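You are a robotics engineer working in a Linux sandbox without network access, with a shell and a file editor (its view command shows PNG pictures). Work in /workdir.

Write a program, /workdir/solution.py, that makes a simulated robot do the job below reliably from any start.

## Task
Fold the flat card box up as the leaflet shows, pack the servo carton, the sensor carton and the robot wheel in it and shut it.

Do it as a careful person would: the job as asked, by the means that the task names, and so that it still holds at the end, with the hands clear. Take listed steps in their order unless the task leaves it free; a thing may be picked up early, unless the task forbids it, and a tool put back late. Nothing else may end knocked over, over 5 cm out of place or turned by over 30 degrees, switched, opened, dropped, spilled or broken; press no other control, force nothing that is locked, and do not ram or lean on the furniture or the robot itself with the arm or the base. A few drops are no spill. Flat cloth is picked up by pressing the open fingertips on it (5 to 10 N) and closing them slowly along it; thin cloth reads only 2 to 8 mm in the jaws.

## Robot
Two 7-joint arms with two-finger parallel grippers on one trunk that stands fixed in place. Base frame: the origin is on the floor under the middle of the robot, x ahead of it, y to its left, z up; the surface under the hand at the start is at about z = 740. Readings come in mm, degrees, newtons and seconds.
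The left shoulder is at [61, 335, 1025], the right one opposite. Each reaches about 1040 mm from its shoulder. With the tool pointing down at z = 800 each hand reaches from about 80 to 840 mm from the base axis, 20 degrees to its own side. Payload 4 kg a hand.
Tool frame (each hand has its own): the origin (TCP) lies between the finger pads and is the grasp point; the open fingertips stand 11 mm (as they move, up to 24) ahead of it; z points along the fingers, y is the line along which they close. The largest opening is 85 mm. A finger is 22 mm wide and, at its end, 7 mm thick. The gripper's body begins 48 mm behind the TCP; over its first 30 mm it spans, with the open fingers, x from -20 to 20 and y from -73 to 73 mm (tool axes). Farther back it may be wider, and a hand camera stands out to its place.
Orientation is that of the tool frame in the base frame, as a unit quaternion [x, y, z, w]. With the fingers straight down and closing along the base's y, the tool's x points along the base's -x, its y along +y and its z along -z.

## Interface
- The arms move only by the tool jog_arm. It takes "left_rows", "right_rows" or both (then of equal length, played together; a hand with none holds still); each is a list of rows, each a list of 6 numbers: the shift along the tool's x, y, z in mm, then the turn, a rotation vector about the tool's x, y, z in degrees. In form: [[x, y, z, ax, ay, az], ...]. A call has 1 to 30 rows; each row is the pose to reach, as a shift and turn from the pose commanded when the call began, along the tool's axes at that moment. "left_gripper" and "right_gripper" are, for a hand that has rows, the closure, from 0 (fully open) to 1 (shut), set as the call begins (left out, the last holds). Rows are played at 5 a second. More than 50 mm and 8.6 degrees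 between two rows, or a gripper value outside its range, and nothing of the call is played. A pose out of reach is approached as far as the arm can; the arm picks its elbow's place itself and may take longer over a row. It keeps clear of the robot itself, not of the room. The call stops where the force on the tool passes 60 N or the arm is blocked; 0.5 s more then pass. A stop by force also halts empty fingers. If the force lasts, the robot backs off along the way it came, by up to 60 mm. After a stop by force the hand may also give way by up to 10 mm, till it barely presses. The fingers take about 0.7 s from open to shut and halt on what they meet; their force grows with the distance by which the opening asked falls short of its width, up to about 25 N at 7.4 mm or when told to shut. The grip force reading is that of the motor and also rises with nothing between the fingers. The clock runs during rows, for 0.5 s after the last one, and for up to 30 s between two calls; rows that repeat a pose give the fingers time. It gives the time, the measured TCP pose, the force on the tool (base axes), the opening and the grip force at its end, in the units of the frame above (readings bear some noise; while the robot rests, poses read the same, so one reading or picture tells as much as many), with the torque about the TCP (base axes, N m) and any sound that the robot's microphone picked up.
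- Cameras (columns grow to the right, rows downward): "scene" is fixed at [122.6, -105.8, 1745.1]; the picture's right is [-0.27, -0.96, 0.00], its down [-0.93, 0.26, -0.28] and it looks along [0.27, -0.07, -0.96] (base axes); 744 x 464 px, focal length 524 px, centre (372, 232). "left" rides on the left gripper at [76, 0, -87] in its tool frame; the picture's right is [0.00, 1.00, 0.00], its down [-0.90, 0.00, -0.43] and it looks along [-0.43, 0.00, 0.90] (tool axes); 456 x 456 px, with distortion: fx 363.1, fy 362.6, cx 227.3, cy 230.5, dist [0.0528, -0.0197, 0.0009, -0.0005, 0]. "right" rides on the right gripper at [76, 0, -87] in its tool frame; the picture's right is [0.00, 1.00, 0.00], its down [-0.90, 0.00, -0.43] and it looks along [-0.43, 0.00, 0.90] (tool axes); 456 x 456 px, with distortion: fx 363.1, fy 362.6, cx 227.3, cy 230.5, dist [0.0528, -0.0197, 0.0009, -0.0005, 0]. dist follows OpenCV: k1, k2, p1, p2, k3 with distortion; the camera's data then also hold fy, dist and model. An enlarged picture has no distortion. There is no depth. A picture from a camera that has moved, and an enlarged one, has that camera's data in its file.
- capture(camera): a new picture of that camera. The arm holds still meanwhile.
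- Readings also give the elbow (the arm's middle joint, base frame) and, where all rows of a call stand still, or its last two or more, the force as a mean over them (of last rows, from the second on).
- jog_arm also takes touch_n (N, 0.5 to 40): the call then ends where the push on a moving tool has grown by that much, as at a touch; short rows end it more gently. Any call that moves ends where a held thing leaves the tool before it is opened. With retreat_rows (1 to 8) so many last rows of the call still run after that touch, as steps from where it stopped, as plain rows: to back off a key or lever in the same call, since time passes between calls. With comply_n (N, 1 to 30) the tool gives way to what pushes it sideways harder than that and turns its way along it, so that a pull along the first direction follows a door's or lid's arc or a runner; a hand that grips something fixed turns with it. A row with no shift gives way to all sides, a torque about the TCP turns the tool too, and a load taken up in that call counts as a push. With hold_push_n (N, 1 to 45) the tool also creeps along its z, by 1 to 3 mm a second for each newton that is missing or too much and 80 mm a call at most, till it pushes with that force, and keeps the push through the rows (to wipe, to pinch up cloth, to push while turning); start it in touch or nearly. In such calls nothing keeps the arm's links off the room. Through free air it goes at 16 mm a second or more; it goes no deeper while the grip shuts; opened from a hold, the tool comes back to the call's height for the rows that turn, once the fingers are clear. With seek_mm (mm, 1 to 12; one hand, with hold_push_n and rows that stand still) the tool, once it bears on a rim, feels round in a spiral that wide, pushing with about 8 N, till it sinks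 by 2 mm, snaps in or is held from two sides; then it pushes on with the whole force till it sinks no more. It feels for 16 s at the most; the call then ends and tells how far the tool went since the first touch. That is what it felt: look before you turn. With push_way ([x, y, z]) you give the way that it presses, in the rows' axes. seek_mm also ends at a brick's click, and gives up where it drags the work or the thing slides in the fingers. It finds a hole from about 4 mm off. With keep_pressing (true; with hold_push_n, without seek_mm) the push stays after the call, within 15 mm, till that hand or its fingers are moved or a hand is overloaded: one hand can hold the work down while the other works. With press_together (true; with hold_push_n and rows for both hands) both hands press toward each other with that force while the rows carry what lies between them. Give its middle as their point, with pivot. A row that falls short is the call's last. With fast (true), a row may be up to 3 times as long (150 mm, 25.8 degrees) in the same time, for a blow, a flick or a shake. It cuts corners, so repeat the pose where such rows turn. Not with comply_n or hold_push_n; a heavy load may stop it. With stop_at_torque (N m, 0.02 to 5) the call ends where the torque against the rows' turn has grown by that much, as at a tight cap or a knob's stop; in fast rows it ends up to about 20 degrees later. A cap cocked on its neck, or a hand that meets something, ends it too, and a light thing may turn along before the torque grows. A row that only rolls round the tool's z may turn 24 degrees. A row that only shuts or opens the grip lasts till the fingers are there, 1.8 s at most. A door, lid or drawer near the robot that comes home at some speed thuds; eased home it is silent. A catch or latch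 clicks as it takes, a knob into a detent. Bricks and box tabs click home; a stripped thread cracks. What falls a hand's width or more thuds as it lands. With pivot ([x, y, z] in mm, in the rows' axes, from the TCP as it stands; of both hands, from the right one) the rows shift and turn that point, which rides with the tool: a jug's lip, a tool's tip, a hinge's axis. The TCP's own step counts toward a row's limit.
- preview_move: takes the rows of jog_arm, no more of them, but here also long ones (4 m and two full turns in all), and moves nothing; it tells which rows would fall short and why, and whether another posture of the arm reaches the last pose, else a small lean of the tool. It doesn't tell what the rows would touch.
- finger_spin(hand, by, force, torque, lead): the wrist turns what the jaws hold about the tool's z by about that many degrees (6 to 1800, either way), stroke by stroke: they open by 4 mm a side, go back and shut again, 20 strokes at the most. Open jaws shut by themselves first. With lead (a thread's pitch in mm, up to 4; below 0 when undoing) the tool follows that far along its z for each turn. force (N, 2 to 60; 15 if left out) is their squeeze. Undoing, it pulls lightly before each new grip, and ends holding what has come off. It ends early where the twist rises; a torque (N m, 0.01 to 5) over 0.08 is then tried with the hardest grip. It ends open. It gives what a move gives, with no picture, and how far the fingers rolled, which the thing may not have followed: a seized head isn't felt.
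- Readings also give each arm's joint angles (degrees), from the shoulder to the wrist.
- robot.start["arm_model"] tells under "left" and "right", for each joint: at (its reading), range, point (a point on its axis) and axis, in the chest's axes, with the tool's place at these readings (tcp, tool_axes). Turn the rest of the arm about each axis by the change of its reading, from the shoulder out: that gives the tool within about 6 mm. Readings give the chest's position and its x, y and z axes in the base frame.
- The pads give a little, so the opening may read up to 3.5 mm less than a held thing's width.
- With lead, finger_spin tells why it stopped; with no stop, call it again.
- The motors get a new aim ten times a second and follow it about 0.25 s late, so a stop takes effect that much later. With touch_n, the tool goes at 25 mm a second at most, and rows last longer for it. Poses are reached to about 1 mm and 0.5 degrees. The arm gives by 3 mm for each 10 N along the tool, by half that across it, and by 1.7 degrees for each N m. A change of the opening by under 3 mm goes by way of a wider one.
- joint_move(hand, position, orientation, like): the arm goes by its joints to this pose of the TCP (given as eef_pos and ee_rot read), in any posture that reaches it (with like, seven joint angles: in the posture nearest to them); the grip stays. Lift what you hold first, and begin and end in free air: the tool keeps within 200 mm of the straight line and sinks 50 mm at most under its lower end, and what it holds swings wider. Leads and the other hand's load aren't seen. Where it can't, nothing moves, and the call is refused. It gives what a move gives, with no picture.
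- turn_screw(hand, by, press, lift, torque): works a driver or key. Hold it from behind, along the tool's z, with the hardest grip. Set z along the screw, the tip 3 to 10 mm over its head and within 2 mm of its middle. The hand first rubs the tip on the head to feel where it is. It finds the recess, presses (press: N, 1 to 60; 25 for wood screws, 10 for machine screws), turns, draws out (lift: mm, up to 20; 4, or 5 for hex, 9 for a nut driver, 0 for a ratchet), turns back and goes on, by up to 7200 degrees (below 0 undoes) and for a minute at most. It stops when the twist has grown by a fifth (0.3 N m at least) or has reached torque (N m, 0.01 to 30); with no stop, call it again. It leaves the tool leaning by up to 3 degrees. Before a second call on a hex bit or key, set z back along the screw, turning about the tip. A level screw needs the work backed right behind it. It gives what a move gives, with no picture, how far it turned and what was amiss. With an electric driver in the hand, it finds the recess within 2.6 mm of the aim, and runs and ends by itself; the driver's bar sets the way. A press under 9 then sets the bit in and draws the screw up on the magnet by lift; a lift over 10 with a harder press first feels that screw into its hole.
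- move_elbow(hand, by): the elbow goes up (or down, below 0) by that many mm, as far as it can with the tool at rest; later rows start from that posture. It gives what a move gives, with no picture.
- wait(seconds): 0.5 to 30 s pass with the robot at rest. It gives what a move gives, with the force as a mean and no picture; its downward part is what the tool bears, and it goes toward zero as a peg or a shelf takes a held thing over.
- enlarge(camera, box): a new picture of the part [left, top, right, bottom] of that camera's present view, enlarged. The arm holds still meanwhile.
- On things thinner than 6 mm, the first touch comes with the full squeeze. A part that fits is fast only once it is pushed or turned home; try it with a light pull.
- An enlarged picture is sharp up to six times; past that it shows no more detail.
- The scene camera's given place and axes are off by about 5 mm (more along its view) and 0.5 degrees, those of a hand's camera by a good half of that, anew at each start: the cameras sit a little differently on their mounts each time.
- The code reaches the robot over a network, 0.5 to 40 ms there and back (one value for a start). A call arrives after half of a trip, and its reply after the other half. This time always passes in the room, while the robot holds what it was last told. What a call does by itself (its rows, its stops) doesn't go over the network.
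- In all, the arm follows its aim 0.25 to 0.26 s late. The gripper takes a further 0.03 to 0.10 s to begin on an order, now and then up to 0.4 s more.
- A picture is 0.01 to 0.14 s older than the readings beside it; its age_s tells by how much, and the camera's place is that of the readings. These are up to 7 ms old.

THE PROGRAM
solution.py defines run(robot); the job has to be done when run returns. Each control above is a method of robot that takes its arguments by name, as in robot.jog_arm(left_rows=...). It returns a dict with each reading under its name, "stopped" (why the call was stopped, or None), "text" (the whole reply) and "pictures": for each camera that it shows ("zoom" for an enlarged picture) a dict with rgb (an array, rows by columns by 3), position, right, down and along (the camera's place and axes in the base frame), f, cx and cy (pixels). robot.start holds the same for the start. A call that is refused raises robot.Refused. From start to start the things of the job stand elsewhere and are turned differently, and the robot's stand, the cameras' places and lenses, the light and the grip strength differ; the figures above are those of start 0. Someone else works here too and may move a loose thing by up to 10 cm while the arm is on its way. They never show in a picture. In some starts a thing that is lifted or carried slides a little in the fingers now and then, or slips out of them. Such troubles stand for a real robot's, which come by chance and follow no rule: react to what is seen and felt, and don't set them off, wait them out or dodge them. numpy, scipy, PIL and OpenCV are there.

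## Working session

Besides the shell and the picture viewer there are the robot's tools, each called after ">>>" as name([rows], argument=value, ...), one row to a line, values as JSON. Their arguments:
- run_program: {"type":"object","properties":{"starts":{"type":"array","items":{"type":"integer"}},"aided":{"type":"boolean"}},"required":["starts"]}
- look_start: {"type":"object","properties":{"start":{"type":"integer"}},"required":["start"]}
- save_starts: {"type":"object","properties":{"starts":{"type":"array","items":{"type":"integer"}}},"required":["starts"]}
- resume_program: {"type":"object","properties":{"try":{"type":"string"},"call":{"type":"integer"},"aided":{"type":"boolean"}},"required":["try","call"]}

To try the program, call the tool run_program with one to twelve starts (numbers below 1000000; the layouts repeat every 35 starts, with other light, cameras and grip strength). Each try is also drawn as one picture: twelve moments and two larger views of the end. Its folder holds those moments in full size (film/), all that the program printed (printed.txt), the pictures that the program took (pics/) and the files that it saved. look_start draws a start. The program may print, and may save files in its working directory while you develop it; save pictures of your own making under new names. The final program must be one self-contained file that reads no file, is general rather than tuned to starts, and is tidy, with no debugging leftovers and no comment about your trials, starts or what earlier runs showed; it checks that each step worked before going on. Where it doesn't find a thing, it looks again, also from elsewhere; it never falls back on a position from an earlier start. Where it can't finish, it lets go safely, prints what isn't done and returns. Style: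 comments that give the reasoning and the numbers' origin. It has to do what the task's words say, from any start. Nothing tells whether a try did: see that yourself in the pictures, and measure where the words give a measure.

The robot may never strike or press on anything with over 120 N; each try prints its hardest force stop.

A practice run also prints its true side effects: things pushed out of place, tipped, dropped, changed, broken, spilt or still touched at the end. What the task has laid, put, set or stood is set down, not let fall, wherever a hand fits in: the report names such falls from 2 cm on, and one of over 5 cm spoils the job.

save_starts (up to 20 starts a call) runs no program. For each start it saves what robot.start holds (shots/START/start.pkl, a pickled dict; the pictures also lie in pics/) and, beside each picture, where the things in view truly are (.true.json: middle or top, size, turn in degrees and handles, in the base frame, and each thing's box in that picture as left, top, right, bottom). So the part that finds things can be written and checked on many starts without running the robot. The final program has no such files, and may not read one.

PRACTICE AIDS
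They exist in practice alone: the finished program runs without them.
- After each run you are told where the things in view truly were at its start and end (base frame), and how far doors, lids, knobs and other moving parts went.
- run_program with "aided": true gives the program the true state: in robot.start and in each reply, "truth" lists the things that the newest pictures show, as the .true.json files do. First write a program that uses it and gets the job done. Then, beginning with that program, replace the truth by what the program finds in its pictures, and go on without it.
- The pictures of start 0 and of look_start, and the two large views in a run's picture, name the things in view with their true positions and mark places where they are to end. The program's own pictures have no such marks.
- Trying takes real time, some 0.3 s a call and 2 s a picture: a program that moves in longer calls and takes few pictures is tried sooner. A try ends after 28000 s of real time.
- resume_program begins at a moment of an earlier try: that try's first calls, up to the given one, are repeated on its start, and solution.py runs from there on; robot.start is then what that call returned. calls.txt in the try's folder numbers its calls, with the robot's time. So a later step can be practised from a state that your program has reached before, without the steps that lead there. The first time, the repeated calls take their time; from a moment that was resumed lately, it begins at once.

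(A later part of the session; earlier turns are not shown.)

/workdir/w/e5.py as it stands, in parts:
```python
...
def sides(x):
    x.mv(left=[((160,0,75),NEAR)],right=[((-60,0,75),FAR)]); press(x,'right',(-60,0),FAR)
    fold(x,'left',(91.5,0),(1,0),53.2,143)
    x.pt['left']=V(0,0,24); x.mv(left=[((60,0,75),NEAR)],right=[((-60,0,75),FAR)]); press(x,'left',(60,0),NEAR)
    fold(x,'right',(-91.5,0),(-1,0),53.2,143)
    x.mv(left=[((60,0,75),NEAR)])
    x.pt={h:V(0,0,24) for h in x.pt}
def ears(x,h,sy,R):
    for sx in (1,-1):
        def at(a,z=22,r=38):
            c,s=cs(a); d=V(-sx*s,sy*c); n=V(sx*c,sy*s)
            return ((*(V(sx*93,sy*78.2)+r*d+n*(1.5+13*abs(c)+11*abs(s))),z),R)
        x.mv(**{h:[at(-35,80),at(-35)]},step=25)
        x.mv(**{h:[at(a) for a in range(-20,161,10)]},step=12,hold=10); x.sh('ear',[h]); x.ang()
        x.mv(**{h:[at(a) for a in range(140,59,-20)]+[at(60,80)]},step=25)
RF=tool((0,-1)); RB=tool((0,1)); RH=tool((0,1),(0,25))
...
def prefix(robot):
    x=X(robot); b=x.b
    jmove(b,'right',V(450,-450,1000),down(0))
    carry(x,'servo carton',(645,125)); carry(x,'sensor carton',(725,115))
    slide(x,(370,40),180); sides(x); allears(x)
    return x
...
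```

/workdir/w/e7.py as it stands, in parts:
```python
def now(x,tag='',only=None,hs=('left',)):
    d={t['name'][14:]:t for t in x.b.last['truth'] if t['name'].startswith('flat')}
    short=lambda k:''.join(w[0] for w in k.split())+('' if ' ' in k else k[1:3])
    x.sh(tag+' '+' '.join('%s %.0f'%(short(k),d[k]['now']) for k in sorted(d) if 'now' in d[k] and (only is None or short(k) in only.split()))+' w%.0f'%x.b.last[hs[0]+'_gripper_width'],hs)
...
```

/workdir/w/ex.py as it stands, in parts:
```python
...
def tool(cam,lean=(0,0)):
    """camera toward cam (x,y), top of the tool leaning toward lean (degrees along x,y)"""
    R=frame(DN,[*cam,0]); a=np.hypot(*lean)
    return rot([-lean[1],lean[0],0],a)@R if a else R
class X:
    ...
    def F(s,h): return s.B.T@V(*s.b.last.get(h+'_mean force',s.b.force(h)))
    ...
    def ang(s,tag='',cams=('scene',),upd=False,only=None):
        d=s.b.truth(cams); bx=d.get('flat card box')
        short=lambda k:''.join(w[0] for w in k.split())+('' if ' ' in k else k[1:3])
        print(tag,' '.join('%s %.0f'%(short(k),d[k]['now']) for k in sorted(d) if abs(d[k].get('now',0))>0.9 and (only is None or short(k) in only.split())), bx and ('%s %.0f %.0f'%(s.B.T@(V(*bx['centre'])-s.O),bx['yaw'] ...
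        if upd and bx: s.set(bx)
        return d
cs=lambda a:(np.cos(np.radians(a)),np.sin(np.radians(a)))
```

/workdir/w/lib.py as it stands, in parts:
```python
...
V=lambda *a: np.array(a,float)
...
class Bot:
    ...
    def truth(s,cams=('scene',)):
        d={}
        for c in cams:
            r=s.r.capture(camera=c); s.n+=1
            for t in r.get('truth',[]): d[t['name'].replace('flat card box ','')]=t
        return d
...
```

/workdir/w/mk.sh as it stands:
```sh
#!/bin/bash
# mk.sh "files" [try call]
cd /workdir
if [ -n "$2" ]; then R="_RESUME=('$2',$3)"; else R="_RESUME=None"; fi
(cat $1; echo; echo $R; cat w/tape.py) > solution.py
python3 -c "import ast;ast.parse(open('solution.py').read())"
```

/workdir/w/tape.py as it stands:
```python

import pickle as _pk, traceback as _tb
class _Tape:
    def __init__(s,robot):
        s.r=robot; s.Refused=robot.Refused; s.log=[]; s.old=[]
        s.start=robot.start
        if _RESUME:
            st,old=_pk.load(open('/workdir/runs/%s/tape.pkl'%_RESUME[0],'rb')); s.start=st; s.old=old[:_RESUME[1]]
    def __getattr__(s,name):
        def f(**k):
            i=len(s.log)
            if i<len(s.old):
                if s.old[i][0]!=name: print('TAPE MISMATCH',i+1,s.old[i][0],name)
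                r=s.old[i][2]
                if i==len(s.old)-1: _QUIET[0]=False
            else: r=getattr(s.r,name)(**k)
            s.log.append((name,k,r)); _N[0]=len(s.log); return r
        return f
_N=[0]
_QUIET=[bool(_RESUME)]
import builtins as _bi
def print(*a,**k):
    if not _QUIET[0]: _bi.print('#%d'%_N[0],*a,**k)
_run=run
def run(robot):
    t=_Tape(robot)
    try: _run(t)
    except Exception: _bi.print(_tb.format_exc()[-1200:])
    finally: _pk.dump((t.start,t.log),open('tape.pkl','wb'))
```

View /workdir/runs/028_start2/film.png

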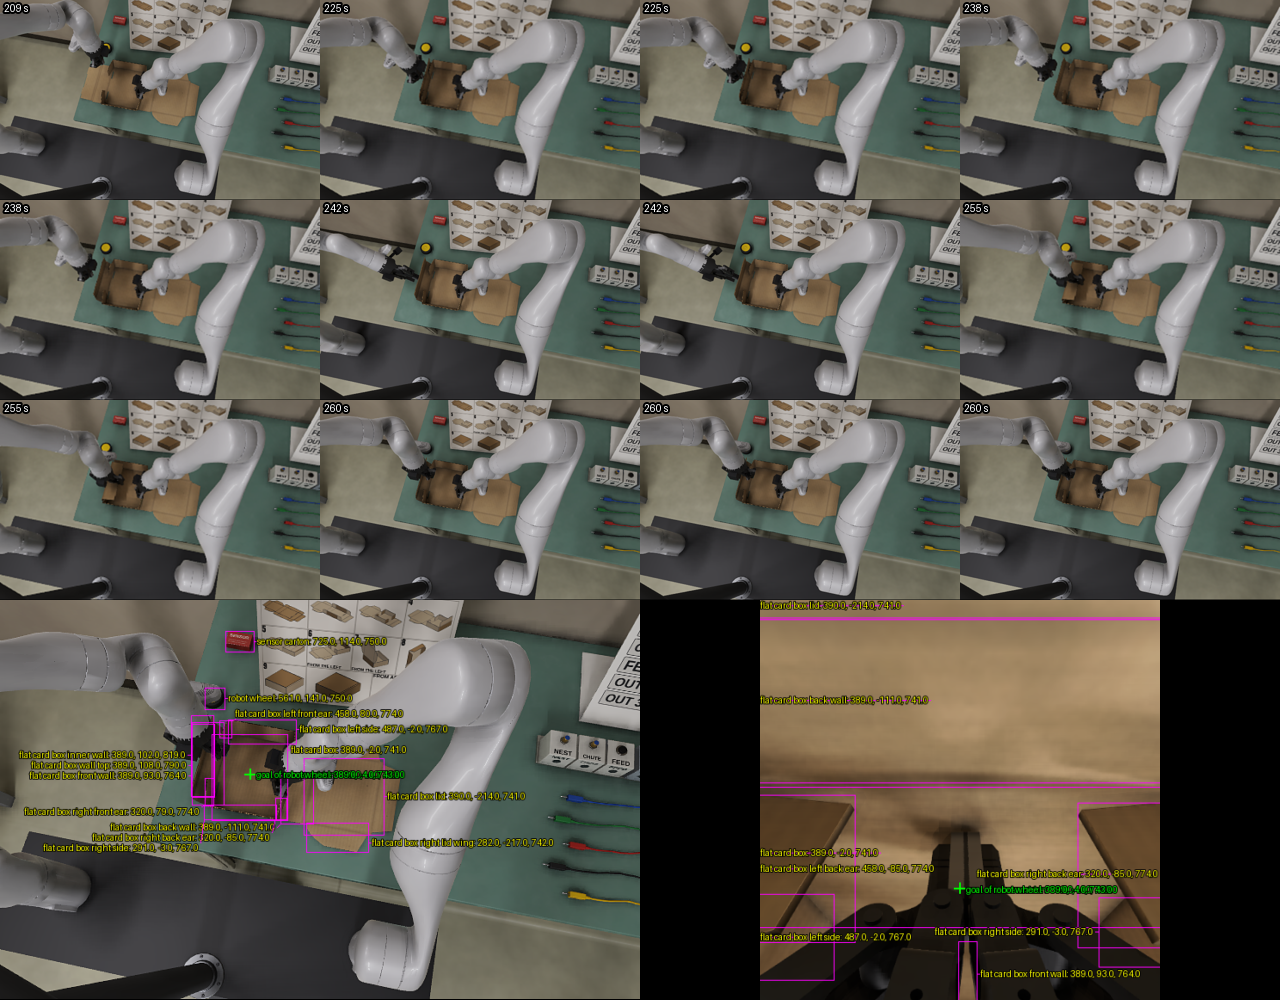

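```bash
cd /workdir && for r in 013 014 015 016 017 018 019 020 021 022 023; do echo == $r; grep -E "ear|lfe|lbe" runs/${r}_start2/printed.txt | cut -c1-220 | tail -7; done; echo; cat runs/026_start2/printed.txt | cut -c1-200
```

```text
== 013
#11 {'right side': 3.1, 'right front ear': 0.0, 'right back ear': 0.1}
#13 {'right side': 6.8, 'right front ear': 0.0, 'right back ear': 0.1}
#15 {'right side': 0.1, 'right front ear': 0.0, 'right back ear': 0.1}
#17 {'right side': 0.1, 'right front ear': 0.0, 'right back ear': 0.1}
#19 {'right side': 0.1, 'right front ear': 0.0, 'right back ear': 0.1}
#21  n 21 {'back wall': 0.1, 'right side': 0.1, 'right front ear': 0.0, 'left back ear': 0.1, 'left side': 0.1, 'lid': -0.1, 'right back ear': 0.1, 'front wall': 0.0, 'left lid wing': 0.0, 'wall top': -0.0, 'inner wall':
#23  n 22 {'back wall': 0.1, 'right side': 0.1, 'right front ear': -0.0, 'left back ear': 0.1, 'left side': 0.1, 'lid': -0.1, 'right back ear': 0.1, 'front wall': 0.0, 'left lid wing': 0.0, 'wall top': -0.0, 'inner wall'
== 014
#9  {'right side': 0.0, 'right front ear': -0.0, 'right back ear': 0.0} [427.0, -215.0, 741.0] -177.0
#11  {'right side': 0.0, 'right front ear': -0.0, 'right back ear': 0.0} [427.0, -215.0, 741.0] -177.0
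#13  {'right side': 0.0, 'right front ear': -0.0, 'right back ear': 0.0} [427.0, -215.0, 741.0] -177.0
== 015
== 016
== 017
== 018
== 019
== 020
#28  {'rs': 91.2, 'ls': 140.7, 'lfe': -6.4, 'lbe': -6.5} (array([-21. ,   0.1,   1. ]), -177.0, 0)
#30  {'rs': 100.5, 'ls': 143.9, 'lfe': -14.8, 'lbe': -14.9} (array([-21. ,   0.1,   1. ]), -177.0, 0)
#35 rel {'ls': 85.8, 'rs': 60.2, 'lbe': -9.1, 'lfe': -9.0} (array([-59.1,   0.1,   1. ]), -178.0, 0)
== 021
#27  {'rs': 89.8, 'ls': 138.6, 'rfe': -1.3, 'lfe': -5.7, 'lbe': -5.9, 'rlw': 0.9} (array([1.2, 2.9, 1. ]), -176.0, 0)
#32 rel {'ls': 79.6, 'lbe': -1.2, 'rfe': -1.3, 'lfe': -1.2, 'rlw': 0.9, 'rs': 77.7, 'rbe': -1.3} (array([-0.1, -2. ,  1. ]), -176.0, 0)
== 022
#13    >> ['stops so far: 1', 'stopped in row 13 (left hand): the arm was blocked (arm near the other']
#23    >> ['stops so far: 2', 'stopped in row 2 (left hand): the arm was blocked (arm near the other ']
#30 ear t90 r [ -3.8 221.7  94.4] F[-0.1  0.1  0. ]
#34 ear t101 r [109.4 278.1  95.8] F[-0.2  0.1 -0.1]
#41 ear t114 l [-29.6 -64.9 131.7] F[-0.  -0.1 -0.1]
#45 ear t124 l [-51.8 -50.2 190. ] F[0.1 0.  0.1]
#50 ears  [0. 0. 2.] -177 0
== 023
    slide(x,(370,35),180); sides(x); allears(x)

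#4 servo carton 44.0
#5    >> ['stopped in row 9 (left hand): the held thing left the tool; the commanded pose is now the measured one']
#12 sensor carton 36.0
#22    >> ['heard: thud']
#22 slid t78 l [  -3.9 -103.5    2.5] F[-1.1  6.9 15.8] r [ -2.9 218.6   2.5] F[-1.1  6.6 21.2]
#24 slid llw 1 [-11.  39.   2.] -180 0
#28 press -15 t85 r [-60.9  -0.1   2.3] F[ 8.2  7.7 34.7]
#30 sq 12.0 t90 l [141.3   0.7   0.1] F[14.9 -1.2 10.1] r [-64.4  -1.6   2.3] F[ 3.   5.2 31.9]
#31 up t94 l [122.2   0.6  33.8] F[ 1.9 -0.1  0.3] r [-67.4  -2.9   2.4] F[-1.6  2.5 30. ]
#32  llw 1 rs 11 [-7. -2.  1.] -180 0
#34 90 t99 l [90.2  1.3 24.3] F[5.1 0.3 2.1] r [-67.5  -2.9   2.4] F[-2.2  2.9 29.6]
#35  llw 1 rs 80 [-7. -2.  1.] -180 0
#37 over t107 l [54.1  0.5 30.9] F[ 5.8 -1.   2.6] r [-67.6  -3.    2.4] F[-1.7  2.4 29.8]
#38  llw 1 rbe -7 rs 138 [-7. -2.  1.] -180 0
#40 rel llw 1 rs 79 [-7. -2.  1.] -180 0
#43 press -12 t114 l [61.4  1.5  2.4] F[ 4.  -3.6 30.7]
#45 sq 12.0 t118 l [61.6  1.7  2.4] F[ 4.7 -3.6 31.7] r [-142.5    0.8    0.9] F[-13.9  -0.4   0.4]
#46 up t122 l [61.9  1.8  2.4] F[ 5.5 -3.2 31.4] r [-128.4    1.1   36.5] F[-8.5  1.2  2.6]
#47  llw 1 ls 44 rs 79 [2. 1. 1.] -180 0
#49 90 t128 l [61.8  1.9  2.4] F[ 6.2 -4.2 31.5] r [-94.    0.7  25.5] F[-5.4 -0.6  0.4]
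#50  llw 1 ls 82 rs 79 [2. 1. 1.] -180 0
#52 over t135 l [61.8  2.   2.4] F[ 5.2 -3.1 31.5] r [-56.6  -0.1  32.6] F[-6.1  0.3  2.4]
#53  lbe -7 lfe -7 llw 1 ls 138 rs 79 [2. 1. 1.] -180 0
#55 rel llw 1 ls 79 rs 79 [2. 1. 1.] -180 0
#61 press -5 t159 l [   1.2 -109.8    4.9] F[ 3.8 -2.1 22.8]
#63 ear t168 r [62.9 48.8 21.8] F[-0.4  0.2  0.3]
#64  ls 79 rbe 149 rs 74 wt 1 [0. 0. 2.] -180 0
#67 ear t179 r [-63.4  49.5  22.4] F[0.4 0.4 0.3]
#68  lbe 148 llw 1 ls 74 rbe 82 rs 73 wt 1 [0. 0. 2.] -180 0
#73 press -7 t186 r [-0.9 48.9  6.8] F[ 3.7  1.6 34.1]
#75 ear t196 l [ 62.5 -49.   22.4] F[-0.3 -0.1  0.5]
#76  lbe 81 ls 74 rbe 82 rfe 147 rs 73 wt 1 [-0. -1.  1.] -180 0
#79 ear t207 l [-63.4 -48.1  22.3] F[ 0.  -0.2  0.3]
#80  lbe 81 lfe 150 ls 74 rbe 82 rfe 83 rs 73 wt 1 [-0. -1.  1.] -180 0
#84 ears lbe 81 lfe 82 ls 74 rbe 82 rfe 83 rs 73 wt 1 [-0. -1.  1.] -180 0
```

```bash
cd /workdir
sed -i 's/53.2,143)/53.2,OVER)/' w/e5.py && cat > w/e8.py <<'E'
OVER=165
def front(x):
    b=x.b; h='left'; u=V(0,-1); hinge=V(0,-81.5); L=110.5; x.pt[h]=V(-11,0,24); on='fw wt iw ls rs lfe rfe'
    def at(e,z,l=0): return ((*(hinge+u*e),z),tool(u,u*l))
    def mv(pts,**k): return x.mv(**{h:[at(*p) for p in pts]},**k)
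    b.truth(('scene',)); pre=9
    mv([(L+6,80),(L+6,8)],hold=1)
    mv([(L+6,-1),(L-pre,-1)],step=5,hold=2); now(x,'sq',on)
    mv([(L*cs(a)[0]-pre,L*cs(a)[1]) for a in (4,10,20,30)]+[(L*cs(40)[0]-pre+2,L*cs(40)[1])],step=5,hold=2); now(x,'up',on)
    mv([(L*cs(25)[0],L*cs(25)[1]),(L+6,20),(L+6,5)],step=10); now(x,'off',on)
    mv([(L-6,5)]+[(L*cs(a)[0]-5,L*cs(a)[1]-15,l) for a,l in((20,2),(30,5),(45,10),(60,10),(75,10))]+[(0,93,5)],step=8,hold=1); now(x,'90',on)
    for pts in ([(-15,91,0),(-32,86,0)],[(-42,76,0)],[(-48,66,0)],[(-52,56,0)],[(-54,46,0)],[(-54,36,0)],[(-50,26,0)]):
        mv(pts,step=5,hold=1); now(x,'roll',on)
        if x.F(h)[2]>20: break
    x.ang('end',('scene','left','right'))
def run(robot):
    x=prefix(robot); front(x)
E
w/mk.sh "w/lib.py w/ex.py w/e5.py w/e7.py w/e8.py" 026_start2 35; sed -n 30,40p runs/026_start2/calls.txt | cut -c1-100
```

```text
30 89.5 s jog_arm
31 93.5 s jog_arm
32 93.5 s capture
33 96.0 s jog_arm
34 99.4 s jog_arm
35 99.4 s capture
36 105.9 s jog_arm
37 106.7 s jog_arm
38 106.7 s capture
39 109.0 s jog_arm
40 109.1 s capture
```

>>> resume_program(try="026_start2", call=35, aided=true)

```text
start 2: the program ran to its end; ended at 231 s after 65 calls; force stops 2, the hardest at 63 N; side effects: kit servo on the floor; kit box is still touched; kit servo was dropped, not set down; servo carton was let fall 6 cm into its place; picture: runs/029_start2/film.png
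truly, at the start (base frame, mm): flat card box middle [425.0, -216.0, 741.0], turned -177.0 degrees; servo carton middle [411.0, 88.0, 752.0], turned 141.0 degrees; flat card box inside top [425.0, -217.0, 743.0], turned -177.0 degrees; sensor carton middle [248.0, -61.0, 750.0], turned -115.0 degrees; robot wheel middle [561.0, 141.0, 750.0], turned 131.0 degrees; flat card box left side middle [543.0, -210.0, 741.0], turned to 0.0 degrees (shut 90.0, open 0.0); box leaflet middle [697.0, -174.0, 873.0], turned -86.0 degrees; flat card box left back ear middle [548.0, -317.0, 741.0], turned to 0.0 degrees (shut 90.0, open 0.0); flat card box back wall middle [430.0, -324.0, 741.0], turned to -0.0 degrees (shut 90.0, open 0.0); flat card box left front ear middle [538.0, -103.0, 741.0], turned to -0.0 degrees (shut 90.0, open 0.0); flat card box front wall middle [420.0, -107.0, 741.0], turned to -0.0 degrees (shut 90.0, open 0.0); flat card box wall top middle [419.0, -78.0, 741.0], turned to -0.0 degrees (shut 90.0, open 0.0); flat card box right side middle [307.0, -221.0, 741.0], turned to 0.0 degrees (shut 90.0, open 0.0); flat card box lid middle [435.0, -427.0, 741.0], turned to 0.0 degrees (shut 90.0, open 0.0); flat card box left lid wing middle [543.0, -425.0, 741.0], turned to 0.0 degrees (shut 90.0, open 0.0); flat card box right back ear middle [312.0, -329.0, 741.0], turned to 0.0 degrees (shut 90.0, open 0.0)
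truly, at the end (base frame, mm): flat card box middle [421.0, -42.0, 741.0], turned 166.0 degrees; flat card box inside top [421.0, -44.0, 743.0], turned 166.0 degrees; sensor carton middle [725.0, 114.0, 750.0], turned -90.0 degrees; robot wheel middle [581.0, 139.0, 750.0], turned 145.0 degrees; flat card box right back ear middle [342.0, -105.0, 767.0], turned to 85.5 degrees (shut 90.0, open 0.0); flat card box right side middle [333.0, -20.0, 768.0], turned to 91.0 degrees (shut 90.0, open 0.0); flat card box front wall middle [448.0, 63.0, 742.0], turned to 0.9 degrees (shut 90.0, open 0.0); flat card box back wall middle [395.0, -147.0, 741.0], turned to 0.0 degrees (shut 90.0, open 0.0); flat card box wall top middle [455.0, 92.0, 742.0], turned to 0.2 degrees (shut 90.0, open 0.0); flat card box left back ear middle [466.0, -138.0, 772.0], turned to 82.2 degrees (shut 90.0, open 0.0); flat card box left side middle [514.0, -65.0, 768.0], turned to 82.0 degrees (shut 90.0, open 0.0); flat card box right front ear middle [353.0, 85.0, 768.0], turned to -12.7 degrees (shut 90.0, open 0.0); flat card box left front ear middle [554.0, 30.0, 766.0], turned to -33.6 degrees (shut 90.0, open 0.0); flat card box inner wall middle [462.0, 121.0, 743.0], turned to 0.2 degrees (shut 90.0, open 0.0); flat card box lid middle [370.0, -247.0, 741.0], turned to -0.0 degrees (shut 90.0, open 0.0); flat card box right lid wing middle [265.0, -224.0, 742.0], turned to 0.7 degrees (shut 90.0, open 0.0)
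truly, parts that move: flat card box left side turns from 90 (shut) to 0 (open) degrees: 0 at the start, 0 to 157.9 on the way, 82 at the end; flat card box left back ear turns from 90 (shut) to 0 (open) degrees: 0 at the start, -68 to 150.6 on the way, 82.2 at the end; flat card box back wall turns from 90 (shut) to 0 (open) degrees: -0 at the start, -1 to 0.3 on the way, 0 at the end; flat card box left front ear turns from 90 (shut) to 0 (open) degrees: -0 at the start, -68.1 to -0 on the way, -33.6 at the end; flat card box front wall turns from 90 (shut) to 0 (open) degrees: -0 at the start, -0.2 to 0.9 on the way, 0.9 at the end; flat card box wall top turns from 90 (shut) to 0 (open) degrees: -0 at the start, -0.3 to 1.2 on the way, 0.2 at the end; flat card box right side turns from 90 (shut) to 0 (open) degrees: 0 at the start, 0 to 159 on the way, 91 at the end; flat card box lid turns from 90 (shut) to 0 (open) degrees: 0 at the start, -0.3 to 0.7 on the way, -0 at the end
s 82 rbe -38 rfe -38 rs 90 [3. 2. 1.] -180 0
#52 over t135 l [61.7  2.1  2.4] F[ 4.9 -3.2 33. ] r [-47.   -0.7  19.4] F[-4.9 -0.6  6.4]
#53  lbe -68 lfe -68 llw 1 ls 158 rbe -38 rfe -38 rs 90 [3. 2. 1.] -180 0
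#55 rel lbe -34 lfe -34 llw 1 ls 89 rbe -38 rfe -38 rs 90 [3. 2. 1.] -180 0
#61 press -5 t160 l [   2.2 -110.3    5.1] F[ 5.8  0.3 23.4]
#63 ear t168 r [63.2 49.2 21.8] F[-0.6 -0.3  0.1]
#64  bw -1 lbe -34 lfe -34 llw 1 ls 89 rfe -38 rs 83 wt 1 [-1.  0.  2.] -179 0
#67 ear t180 r [-63.3  49.3  22.6] F[0.3 0.4 0.1]
#68  lbe 151 lfe -34 llw 1 ls 82 rbe 86 rfe -38 rs 83 wt 1 [-1.  0.  2.] -179 0
#73 press -7 t187 r [-0.6 48.4  6.9] F[ 4.   2.1 34.7]
#75    >> ['stopped in row 7 (left hand): the force on the tool passed its limit at 63 N (the readings are from after the stop); the commanded pose is now the measured one']
#75 ear t192 l [ 104.1 -116.4   43. ] F[ 1.6 -3.1  5. ]
#76  lbe 83 ls 82 rbe 86 rfe -17 rs 79 wt 1 [-10.  -1.   1.] 176 0
#77    >> ['stopped in row 4 (left hand): the force on the tool passed its limit at 60 N (the readings are from after the stop); the commanded pose is now the measured one']
#79 ear t202 l [-63.8 -48.3  21.2] F[0.  0.  0.1]
#80  lbe 82 lfe -34 ls 82 rbe 86 rfe -13 rs 91 [-39.  34.   1.] 166 0
#84 ears lbe 82 lfe -34 ls 82 rbe 86 rfe -13 rs 91 [-39.  34.   1.] 166 0
#87 sq fw -0 iw 0 lfe -34 ls 82 rfe -13 rs 91 wt 0 w0 t208 l [   0.4 -184.8   -0. ] F[-0.3 -2.2  2.7]
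#88 up fw 1 iw 0 lfe -34 ls 82 rfe -13 rs 91 wt 0 w0 t212 l [  -0.5 -158.7   71. ] F[ 0.  -0.2  0.1]
#89 off fw 1 iw 0 lfe -34 ls 82 rfe -13 rs 91 wt 0 w0 t215 l [   0.3 -197.2    2.9] F[-0.1 -0.5 -0.3]
#90 90 fw 1 iw 0 lfe -34 ls 82 rfe -13 rs 91 wt 0 w0 t221 l [  0.2 -81.1  92. ] F[-0.6 -0.   0.2]
#91 roll fw 1 iw 0 lfe -34 ls 82 rfe -13 rs 91 wt 0 w0 t223 l [ -1.1 -48.6  84.9] F[-0.4 -0.2  0. ]
#92 roll fw 1 iw 0 lfe -34 ls 82 rfe -13 rs 91 wt 0 w0 t224 l [ -0.3 -39.5  74.8] F[-1.1  0.4  1. ]
#93 roll fw 1 iw 0 lfe -34 ls 82 rfe -13 rs 91 wt 0 w0 t226 l [  0.2 -33.5  64. ] F[-0.2 -0.1 -0.9]
#94 roll fw 1 iw 0 lfe -34 ls 82 rfe -13 rs 91 wt 0 w0 t227 l [  0.3 -30.1  53.9] F[-0.  -0.4  0. ]
#95 roll fw 1 iw 0 lfe -34 ls 82 rfe -13 rs 91 wt 0 w0 t228 l [ -0.2 -28.1  45.8] F[ 0.8 -0.6 -0.2]
#96 roll fw 1 iw 0 lfe -34 ls 82 rfe -13 rs 91 wt 0 w0 t229 l [ -1.6 -27.8  35.4] F[-0.4  0.   0.3]
#97 roll fw 1 iw 0 lfe -34 ls 82 rfe -13 rs 91 wt 0 w0 t231 l [ -0.  -30.1  24. ] F[-0.   0.1 -0.4]
#100 end lbe 82 lfe -34 ls 82 rbe 86 rfe -13 rs 91 [0.7 9.5 1. ] 166 0
```

```bash
cd /workdir && sed -i 's/at(-35,80),at(-35)/at(-70,80),at(-70)/; s/range(-20,161,10)/range(-55,171,15)/' w/e5.py && w/mk.sh "w/lib.py w/ex.py w/e5.py w/e7.py w/e8.py" 029_start2 73; sed -n 60,80p runs/029_start2/calls.txt | cut -c1-100
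```

```text
60 158.5 s jog_arm
61 159.8 s jog_arm
62 162.2 s jog_arm
63 168.5 s jog_arm
64 168.5 s capture
65 170.8 s jog_arm
66 173.6 s jog_arm
67 179.9 s jog_arm
68 179.9 s capture
69 182.2 s jog_arm
70 183.7 s jog_arm
71 184.6 s jog_arm
72 186.3 s jog_arm
73 187.4 s jog_arm
74 189.8 s jog_arm
75 191.6 s jog_arm
76 191.7 s capture
77 193.0 s jog_arm
78 195.9 s jog_arm
79 202.2 s jog_arm
80 202.3 s capture
```

>>> resume_program(try="029_start2", call=73, aided=true)

```text
start 2: the program ran to its end; ended at 237 s after 25 calls; force stops 0; side effects: kit servo on the floor; kit box is still touched; kit box inner is still touched; picture: runs/030_start2/film.png
truly, at the start (base frame, mm): flat card box middle [425.0, -216.0, 741.0], turned -177.0 degrees; servo carton middle [411.0, 88.0, 752.0], turned 141.0 degrees; flat card box inside top [425.0, -217.0, 743.0], turned -177.0 degrees; sensor carton middle [248.0, -61.0, 750.0], turned -115.0 degrees; robot wheel middle [561.0, 141.0, 750.0], turned 131.0 degrees; flat card box left side middle [543.0, -210.0, 741.0], turned to 0.0 degrees (shut 90.0, open 0.0); box leaflet middle [697.0, -174.0, 873.0], turned -86.0 degrees; flat card box left back ear middle [548.0, -317.0, 741.0], turned to 0.0 degrees (shut 90.0, open 0.0); flat card box back wall middle [430.0, -324.0, 741.0], turned to -0.0 degrees (shut 90.0, open 0.0); flat card box left front ear middle [538.0, -103.0, 741.0], turned to -0.0 degrees (shut 90.0, open 0.0); flat card box front wall middle [420.0, -107.0, 741.0], turned to -0.0 degrees (shut 90.0, open 0.0); flat card box wall top middle [419.0, -78.0, 741.0], turned to -0.0 degrees (shut 90.0, open 0.0); flat card box right side middle [307.0, -221.0, 741.0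], turned to 0.0 degrees (shut 90.0, open 0.0); flat card box lid middle [435.0, -427.0, 741.0], turned to 0.0 degrees (shut 90.0, open 0.0); flat card box left lid wing middle [543.0, -425.0, 741.0], turned to 0.0 degrees (shut 90.0, open 0.0); flat card box right back ear middle [312.0, -329.0, 741.0], turned to 0.0 degrees (shut 90.0, open 0.0)
truly, at the end (base frame, mm): flat card box middle [387.0, 2.0, 741.0], turned -179.0 degrees; flat card box inside top [387.0, 0.0, 743.0], turned -179.0 degrees; sensor carton middle [725.0, 114.0, 750.0], turned -90.0 degrees; robot wheel middle [561.0, 141.0, 750.0], turned 131.0 degrees; flat card box inner wall middle [387.0, 44.0, 800.0], turned to 25.8 degrees (shut 90.0, open 0.0); flat card box wall top middle [386.0, 73.0, 796.0], turned to 50.1 degrees (shut 90.0, open 0.0); flat card box back wall middle [389.0, -107.0, 741.0], turned to 0.4 degrees (shut 90.0, open 0.0); flat card box front wall middle [386.0, 80.0, 768.0], turned to 97.7 degrees (shut 90.0, open 0.0); flat card box right back ear middle [319.0, -80.0, 774.0], turned to 85.6 degrees (shut 90.0, open 0.0); flat card box left back ear middle [457.0, -79.0, 774.0], turned to 82.6 degrees (shut 90.0, open 0.0); flat card box right front ear middle [309.0, 58.0, 772.0], turned to 134.7 degrees (shut 90.0, open 0.0); flat card box right side middle [289.0, 0.0, 767.0], turned to 76.1 degrees (shut 90.0, open 0.0); flat card box left side middle [485.0, 3.0, 767.0], turned to 77.1 degrees (shut 90.0, open 0.0); flat card box lid middle [390.0, -210.0, 742.0], turned to -0.4 degrees (shut 90.0, open 0.0); flat card box right lid wing middle [283.0, -214.0, 742.0], turned to 0.7 degrees (shut 90.0, open 0.0); flat card box left lid wing middle [498.0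, -211.0, 742.0], turned to 0.9 degrees (shut 90.0, open 0.0)
truly, parts that move: flat card box left side turns from 90 (shut) to 0 (open) degrees: 0 at the start, 0 to 157.9 on the way, 77.1 at the end; flat card box left back ear turns from 90 (shut) to 0 (open) degrees: 0 at the start, -68 to 150.6 on the way, 82.6 at the end; flat card box back wall turns from 90 (shut) to 0 (open) degrees: -0 at the start, -1 to 0.4 on the way, 0.4 at the end; flat card box left front ear turns from 90 (shut) to 0 (open) degrees: -0 at the start, -68.1 to 162.4 on the way, 131.3 at the end; flat card box front wall turns from 90 (shut) to 0 (open) degrees: -0 at the start, -0.2 to 97.7 on the way, 97.7 at the end; flat card box wall top turns from 90 (shut) to 0 (open) degrees: -0 at the start, -0.2 to 56.5 on the way, 50.1 at the end; flat card box right side turns from 90 (shut) to 0 (open) degrees: 0 at the start, 0 to 159 on the way, 76.1 at the end; flat card box lid turns from 90 (shut) to 0 (open) degrees: 0 at the start, -0.4 to 0.7 on the way, -0.4 at the end
#73 press -7 t187 r [-0.6 48.4  6.9] F[ 4.   2.1 34.7]
#75 ear t197 l [ 68.5 -43.4  23. ] F[-0.3 -0.3 -0.1]
#76  lfe -34 llw 1 ls 82 rbe 86 rfe 163 rs 80 wt 1 [-2. -2.  1.] -179 0
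#79 ear t209 l [-70.1 -43.7  22.1] F[ 0.7 -0.1  0.2]
#80  lfe 162 ls 81 rbe 86 rfe 90 rs 79 wt 1 [-2. -2.  1.] -179 0
#84 ears lbe 83 lfe 90 ls 80 rbe 86 rfe 90 rs 79 wt 1 [-2. -2.  1.] -179 0
#87 sq fw 0 iw 0 lfe 90 ls 80 rfe 90 rs 79 wt 1 w0 t216 l [   0.2 -191.7   -0.2] F[ -1.  -13.7   1.8]
#88 up fw 28 iw 11 lfe 90 ls 80 rfe 90 rs 79 wt 17 w0 t221 l [   0.4 -161.    71.2] F[ 1.3 -2.7  0.4]
#89 off fw 9 iw 1 lfe 90 ls 80 rfe 90 rs 79 wt 5 w0 t223 l [  -0.4 -198.1    3.8] F[-0.1 -0.4  0.6]
#90 90 fw 83 iw 6 lfe 90 ls 80 rfe 90 rs 79 wt 11 w0 t229 l [ -0.2 -81.7  93.3] F[ 0.4 -1.   1.1]
#91 roll fw 96 iw 12 lfe 128 ls 78 rfe 131 rs 78 wt 22 w0 t231 l [ -1.  -50.8  86.6] F[ 0.  -3.6  1.6]
#92 roll fw 97 iw 13 lfe 128 ls 76 rfe 133 rs 78 wt 40 w0 t232 l [ -1.  -40.7  77. ] F[-1.1 -2.7  2.6]
#93 roll fw 97 iw 13 lfe 127 ls 75 rfe 134 rs 77 wt 56 w0 t234 l [ -1.  -34.   66.7] F[-0.1 -2.6  2.5]
#94 roll fw 98 iw 17 lfe 130 ls 76 rfe 137 rs 77 wt 55 w0 t235 l [ -1.  -32.6  64.2] F[  2.6 -10.1  19.3]
#95 roll fw 98 iw 26 lfe 131 ls 77 rfe 135 rs 76 wt 50 w0 t236 l [ -1.  -32.6  62. ] F[  5.8 -14.9  33.5]
#98 end fw 98 iw 26 lbe 83 lfe 131 ls 77 rbe 86 rfe 135 rs 76 wt 50 [0. 1. 1.] -179 0
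```

```bash
cd /workdir && cat >> w/e8.py <<'E'
def repush(x):
    x.pt['left']=V(0,0,24)
    for sx in (1,-1):
        P=lambda e,z:((sx*(106+e),-45,z),RF)
        x.mv(left=[P(20,80),P(20,32)],step=25); x.mv(left=[P(-6,32)],step=6,hold=3); now(x,'push','ls rs lfe rfe')
        x.mv(left=[P(20,32),P(20,80)],step=15); now(x,'off','ls rs lfe rfe')
def run(robot):
    x=prefix(robot); x.b.truth(); repush(x); front(x)
E
w/mk.sh "w/lib.py w/ex.py w/e5.py w/e7.py w/e8.py" 030_start2 84; sed -n 80,86p runs/030_start2/calls.txt | cut -c1-100
```

```text
80 209.0 s capture
81 211.9 s jog_arm
82 211.9 s capture
83 211.9 s capture
84 212.0 s capture
85 212.0 s capture
86 214.5 s jog_arm
```

>>> resume_program(try="030_start2", call=84, aided=true)

```text
start 2: the program ran to its end; ended at 254 s after 23 calls; force stops 0; side effects: kit servo on the floor; kit box is still touched; kit box inner is still touched; picture: runs/031_start2/film.png
truly, at the start (base frame, mm): flat card box middle [425.0, -216.0, 741.0], turned -177.0 degrees; servo carton middle [411.0, 88.0, 752.0], turned 141.0 degrees; flat card box inside top [425.0, -217.0, 743.0], turned -177.0 degrees; sensor carton middle [248.0, -61.0, 750.0], turned -115.0 degrees; robot wheel middle [561.0, 141.0, 750.0], turned 131.0 degrees; flat card box left side middle [543.0, -210.0, 741.0], turned to 0.0 degrees (shut 90.0, open 0.0); box leaflet middle [697.0, -174.0, 873.0], turned -86.0 degrees; flat card box left back ear middle [548.0, -317.0, 741.0], turned to 0.0 degrees (shut 90.0, open 0.0); flat card box back wall middle [430.0, -324.0, 741.0], turned to -0.0 degrees (shut 90.0, open 0.0); flat card box left front ear middle [538.0, -103.0, 741.0], turned to -0.0 degrees (shut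 90.0, open 0.0); flat card box front wall middle [420.0, -107.0, 741.0], turned to -0.0 degrees (shut 90.0, open 0.0); flat card box wall top middle [419.0, -78.0, 741.0], turned to -0.0 degrees (shut 90.0, open 0.0); flat card box right side middle [307.0, -221.0, 741.0], turned to 0.0 degrees (shut 90.0, open 0.0); flat card box lid middle [435.0, -427.0, 741.0], turned to 0.0 degrees (shut 90.0, open 0.0); flat card box left lid wing middle [543.0, -425.0, 741.0], turned to 0.0 degrees (shut 90.0, open 0.0); flat card box right back ear middle [312.0, -329.0, 741.0], turned to 0.0 degrees (shut 90.0, open 0.0)
truly, at the end (base frame, mm): flat card box middle [387.0, 2.0, 741.0], turned -179.0 degrees; flat card box inside top [387.0, 0.0, 743.0], turned -179.0 degrees; sensor carton middle [725.0, 114.0, 750.0], turned -90.0 degrees; robot wheel middle [561.0, 141.0, 750.0], turned 131.0 degrees; flat card box inner wall middle [386.0, 59.0, 773.0], turned to 41.3 degrees (shut 90.0, open 0.0); flat card box wall top middle [386.0, 79.0, 794.0], turned to 98.5 degrees (shut 90.0, open 0.0); flat card box front wall middle [386.0, 83.0, 768.0], turned to 90.5 degrees (shut 90.0, open 0.0); flat card box back wall middle [389.0, -107.0, 742.0], turned to 0.4 degrees (shut 90.0, open 0.0); flat card box right back ear middle [327.0, -80.0, 767.0], turned to 85.6 degrees (shut 90.0, open 0.0); flat card box left back ear middle [451.0, -79.0, 768.0], turned to 82.6 degrees (shut 90.0, open 0.0); flat card box right side middle [296.0, 0.0, 768.0], turned to 91.4 degrees (shut 90.0, open 0.0); flat card box left side middle [479.0, 3.0, 768.0], turned to 90.3 degrees (shut 90.0, open 0.0); flat card box lid middle [391.0, -210.0, 742.0], turned to -0.4 degrees (shut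 90.0, open 0.0); flat card box right lid wing middle [284.0, -215.0, 742.0], turned to 0.7 degrees (shut 90.0, open 0.0); flat card box left lid wing middle [499.0, -211.0, 742.0], turned to 0.9 degrees (shut 90.0, open 0.0); flat card box lid flap middle [393.0, -308.0, 742.0], turned to 0.5 degrees (shut 90.0, open 0.0)
truly, parts that move: flat card box left side turns from 90 (shut) to 0 (open) degrees: 0 at the start, 0 to 91.9 on the way, 90.3 at the end; flat card box left back ear turns from 90 (shut) to 0 (open) degrees: 0 at the start, 0 to 82.7 on the way, 82.6 at the end; flat card box back wall turns from 90 (shut) to 0 (open) degrees: -0 at the start, -0 to 0.4 on the way, 0.4 at the end; flat card box left front ear turns from 90 (shut) to 0 (open) degrees: -0 at the start, -34.1 to 162.4 on the way, 90 at the end; flat card box front wall turns from 90 (shut) to 0 (open) degrees: -0 at the start, -0 to 90.5 on the way, 90.5 at the end; flat card box wall top turns from 90 (shut) to 0 (open) degrees: -0 at the start, -0 to 98.6 on the way, 98.5 at the end; flat card box right side turns from 90 (shut) to 0 (open) degrees: 0 at the start, 0 to 91.9 on the way, 91.4 at the end; flat card box lid turns from 90 (shut) to 0 (open) degrees: 0 at the start, -0.4 to 0 on the way, -0.4 at the end
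#84 ears lbe 83 lfe 90 ls 80 rbe 86 rfe 90 rs 79 wt 1 [-2. -2.  1.] -179 0
#87 push lfe 90 ls 80 rfe 90 rs 92 w0 t218 l [103.4 -45.6  32.3] F[5.8 1.4 0.4]
#88 off lfe 90 ls 80 rfe 90 rs 92 w0 t220 l [125.2 -45.6  80.1] F[0.1 0.2 0.2]
#90 push lfe 90 ls 92 rfe 90 rs 91 w0 t225 l [-104.2  -45.8   32. ] F[-7.6  1.2 -2.5]
#91 off lfe 90 ls 90 rfe 90 rs 91 w0 t227 l [-127.1  -45.3   81.1] F[0.  0.3 0.4]
#94 sq fw -0 iw 0 lfe 89 ls 90 rfe 90 rs 91 wt 1 w0 t231 l [  -0.3 -191.1   -0.2] F[ -0.5 -15.3   2.3]
#95 up fw 28 iw 12 lfe 89 ls 90 rfe 90 rs 91 wt 18 w0 t235 l [  -0.2 -160.2   71.3] F[ 0.1 -3.1  0.7]
#96 off fw 8 iw 0 lfe 89 ls 90 rfe 90 rs 91 wt 5 w0 t238 l [  -0.2 -197.1    4.2] F[-0.2  0.5 -0.3]
#97 90 fw 83 iw 5 lfe 89 ls 90 rfe 90 rs 91 wt 11 w0 t244 l [  1.1 -82.6  93.8] F[-0.1 -0.8  0.5]
#98 roll fw 90 iw 12 lfe 90 ls 90 rfe 90 rs 91 wt 34 w0 t246 l [  0.9 -51.7  85. ] F[-0.4 -3.9  1.5]
#99 roll fw 90 iw 12 lfe 90 ls 90 rfe 90 rs 91 wt 52 w0 t248 l [  0.6 -39.7  76.3] F[ 0.9 -2.3  1.6]
#100 roll fw 90 iw 12 lfe 90 ls 90 rfe 90 rs 91 wt 67 w0 t249 l [  0.7 -33.2  65.9] F[ 0.2 -1.4  2.6]
#101 roll fw 90 iw 11 lfe 90 ls 90 rfe 90 rs 91 wt 79 w0 t250 l [  1.3 -29.3  56.5] F[-0.8 -3.   5.1]
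#102 roll fw 90 iw 10 lfe 90 ls 90 rfe 90 rs 91 wt 97 w0 t252 l [  0.6 -26.8  47.3] F[-0.3 -1.2  3.7]
#103 roll fw 90 iw 23 lfe 90 ls 90 rfe 90 rs 91 wt 99 w0 t253 l [ -0.2 -25.4  39.2] F[ 0.3 -0.6  5.9]
#104 roll fw 90 iw 41 lfe 90 ls 90 rfe 90 rs 91 wt 98 w0 t254 l [  0.4 -28.6  28.2] F[-1.8  2.5  2.9]
#107 end fw 90 iw 41 lbe 83 lfe 90 ls 90 rbe 86 rfe 90 rs 91 wt 98 [0. 1. 1.] -179 0
```

```bash
cd /workdir && cat >> w/e8.py <<'E'
def lock(x):
    h='left'; u=V(0,-1); hinge=V(0,-81.5); on='fw wt iw ls rs lfe rfe'
    def at(e,z,l=0): return ((*(hinge+u*e),z),tool(u,u*l))
    def mv(pts,**k): return x.mv(**{h:[at(*p) for p in pts]},**k)
    for p in ((-44,21),(-38,18),(-34,18),(-30,18),(-26,18),(-22,18)):
        r=mv([p],step=4,hold=1); now(x,'lock',on)
        if x.F(h)[1]>20: break
    mv([(-42,20),(-42,90)],step=10); x.ang('end',('scene','left','right'))
def run(robot):
    x=prefix(robot); x.b.truth(); repush(x); front(x); lock(x)
E
w/mk.sh "w/lib.py w/ex.py w/e5.py w/e7.py w/e8.py" 031_start2 107
```

```text
(no output)
```

>>> resume_program(try="031_start2", call=107, aided=true)

```text
start 2: the program ran to its end; ended at 263 s after 10 calls; force stops 0; side effects: kit servo on the floor; kit box is still touched; picture: runs/032_start2/film.png
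truly, at the start (base frame, mm): flat card box middle [425.0, -216.0, 741.0], turned -177.0 degrees; servo carton middle [411.0, 88.0, 752.0], turned 141.0 degrees; flat card box inside top [425.0, -217.0, 743.0], turned -177.0 degrees; sensor carton middle [248.0, -61.0, 750.0], turned -115.0 degrees; robot wheel middle [561.0, 141.0, 750.0], turned 131.0 degrees; flat card box left side middle [543.0, -210.0, 741.0], turned to 0.0 degrees (shut 90.0, open 0.0); box leaflet middle [697.0, -174.0, 873.0], turned -86.0 degrees; flat card box left back ear middle [548.0, -317.0, 741.0], turned to 0.0 degrees (shut 90.0, open 0.0); flat card box back wall middle [430.0, -324.0, 741.0], turned to -0.0 degrees (shut 90.0, open 0.0); flat card box left front ear middle [538.0, -103.0, 741.0], turned to -0.0 degrees (shut 90.0, open 0.0); flat card box front wall middle [420.0, -107.0, 741.0], turned to -0.0 degrees (shut 90.0, open 0.0); flat card box wall top middle [419.0, -78.0, 741.0], turned to -0.0 degrees (shut 90.0, open 0.0); flat card box right side middle [307.0, -221.0, 741.0], turned to 0.0 degrees (shut 90.0, open 0.0); flat card box lid middle [435.0, -427.0, 741.0], turned to 0.0 degrees (shut 90.0, open 0.0); flat card box left lid wing middle [543.0, -425.0, 741.0], turned to 0.0 degrees (shut 90.0, open 0.0); flat card box right back ear middle [312.0, -329.0, 741.0], turned to 0.0 degrees (shut 90.0, open 0.0)
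truly, at the end (base frame, mm): flat card box middle [388.0, 6.0, 741.0], turned -179.0 degrees; flat card box inside top [388.0, 4.0, 743.0], turned -179.0 degrees; sensor carton middle [725.0, 114.0, 750.0], turned -90.0 degrees; robot wheel middle [561.0, 141.0, 750.0], turned 131.0 degrees; flat card box back wall middle [390.0, -102.0, 742.0], turned to 0.6 degrees (shut 90.0, open 0.0); flat card box right back ear middle [328.0, -76.0, 767.0], turned to 85.5 degrees (shut 90.0, open 0.0); flat card box inner wall middle [387.0, 97.0, 805.0], turned to 34.7 degrees (shut 90.0, open 0.0); flat card box left back ear middle [452.0, -75.0, 768.0], turned to 82.6 degrees (shut 90.0, open 0.0); flat card box wall top middle [386.0, 119.0, 787.0], turned to 56.5 degrees (shut 90.0, open 0.0); flat card box front wall middle [387.0, 104.0, 763.0], turned to 51.9 degrees (shut 90.0, open 0.0); flat card box right side middle [297.0, 4.0, 768.0], turned to 91.4 degrees (shut 90.0, open 0.0); flat card box right front ear middle [325.0, 83.0, 767.0], turned to 89.5 degrees (shut 90.0, open 0.0); flat card box left side middle [480.0, 7.0, 768.0], turned to 90.1 degrees (shut 90.0, open 0.0); flat card box lid middle [392.0, -205.0, 742.0], turned to -0.7 degrees (shut 90.0, open 0.0); flat card box right lid wing middle [284.0, -210.0, 742.0], turned to 0.7 degrees (shut 90.0, open 0.0); flat card box left lid wing middle [499.0, -207.0, 742.0], turned to 0.9 degrees (shut 90.0, open 0.0)
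truly, parts that move: flat card box left side turns from 90 (shut) to 0 (open) degrees: 0 at the start, 0 to 91.9 on the way, 90.1 at the end; flat card box left back ear turns from 90 (shut) to 0 (open) degrees: 0 at the start, 0 to 82.7 on the way, 82.6 at the end; flat card box back wall turns from 90 (shut) to 0 (open) degrees: -0 at the start, -0 to 0.6 on the way, 0.6 at the end; flat card box left front ear turns from 90 (shut) to 0 (open) degrees: -0 at the start, -0 to 90.1 on the way, 88.9 at the end; flat card box front wall turns from 90 (shut) to 0 (open) degrees: -0 at the start, -0 to 90.5 on the way, 51.9 at the end; flat card box wall top turns from 90 (shut) to 0 (open) degrees: -0 at the start, -0 to 98.6 on the way, 56.5 at the end; flat card box right side turns from 90 (shut) to 0 (open) degrees: 0 at the start, 0 to 91.9 on the way, 91.4 at the end; flat card box lid turns from 90 (shut) to 0 (open) degrees: 0 at the start, -0.7 to 0 on the way, -0.7 at the end
#107 end fw 90 iw 41 lbe 83 lfe 90 ls 90 rbe 86 rfe 90 rs 91 wt 98 [0. 1. 1.] -179 0
#108 lock fw 90 iw 55 lfe 90 ls 90 rfe 90 rs 91 wt 98 w0 t256 l [  0.7 -34.8  22.6] F[-0.1  3.7  4.2]
#109 lock fw 90 iw 60 lfe 90 ls 90 rfe 90 rs 91 wt 98 w0 t257 l [  0.6 -37.1  21.5] F[1.3 6.9 4.4]
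#110 lock fw 89 iw 63 lfe 90 ls 90 rfe 90 rs 91 wt 97 w0 t258 l [  0.6 -39.2  21.8] F[1.3 9.6 6.2]
#111 lock fw 89 iw 64 lfe 90 ls 90 rfe 90 rs 91 wt 96 w0 t259 l [  0.4 -41.3  22.9] F[-0.2 11.8  7. ]
#112 lock fw 89 iw 64 lfe 90 ls 90 rfe 90 rs 91 wt 96 w0 t260 l [  0.2 -41.9  22.8] F[ 2.8 16.5  8.9]
#113 lock fw 89 iw 64 lfe 90 ls 90 rfe 90 rs 91 wt 96 w0 t261 l [ -0.8 -43.9  23.6] F[ 2.1 18.8  9.5]
#117 end fw 52 iw 35 lbe 83 lfe 89 ls 90 rbe 86 rfe 90 rs 91 wt 56 [-1.1 -3.   1. ] -179 0
```

```bash
cd /workdir && sed -i 's/for p in ((-44,21),(-38,18),(-34,18),(-30,18),(-26,18),(-22,18)):/for p in ((-51,16),(-47,6),(-38,6),(-32,9),(-27,13),(-23,18),(-19,23),(-16,28)):/; s/if x.F(h)\[1\]>20: break/if x.F(h)[1]>27: break/' w/e8.py && w/mk.sh "w/lib.py w/ex.py w/e5.py w/e7.py w/e8.py" 031_start2 107
```

```text
(no output)
```

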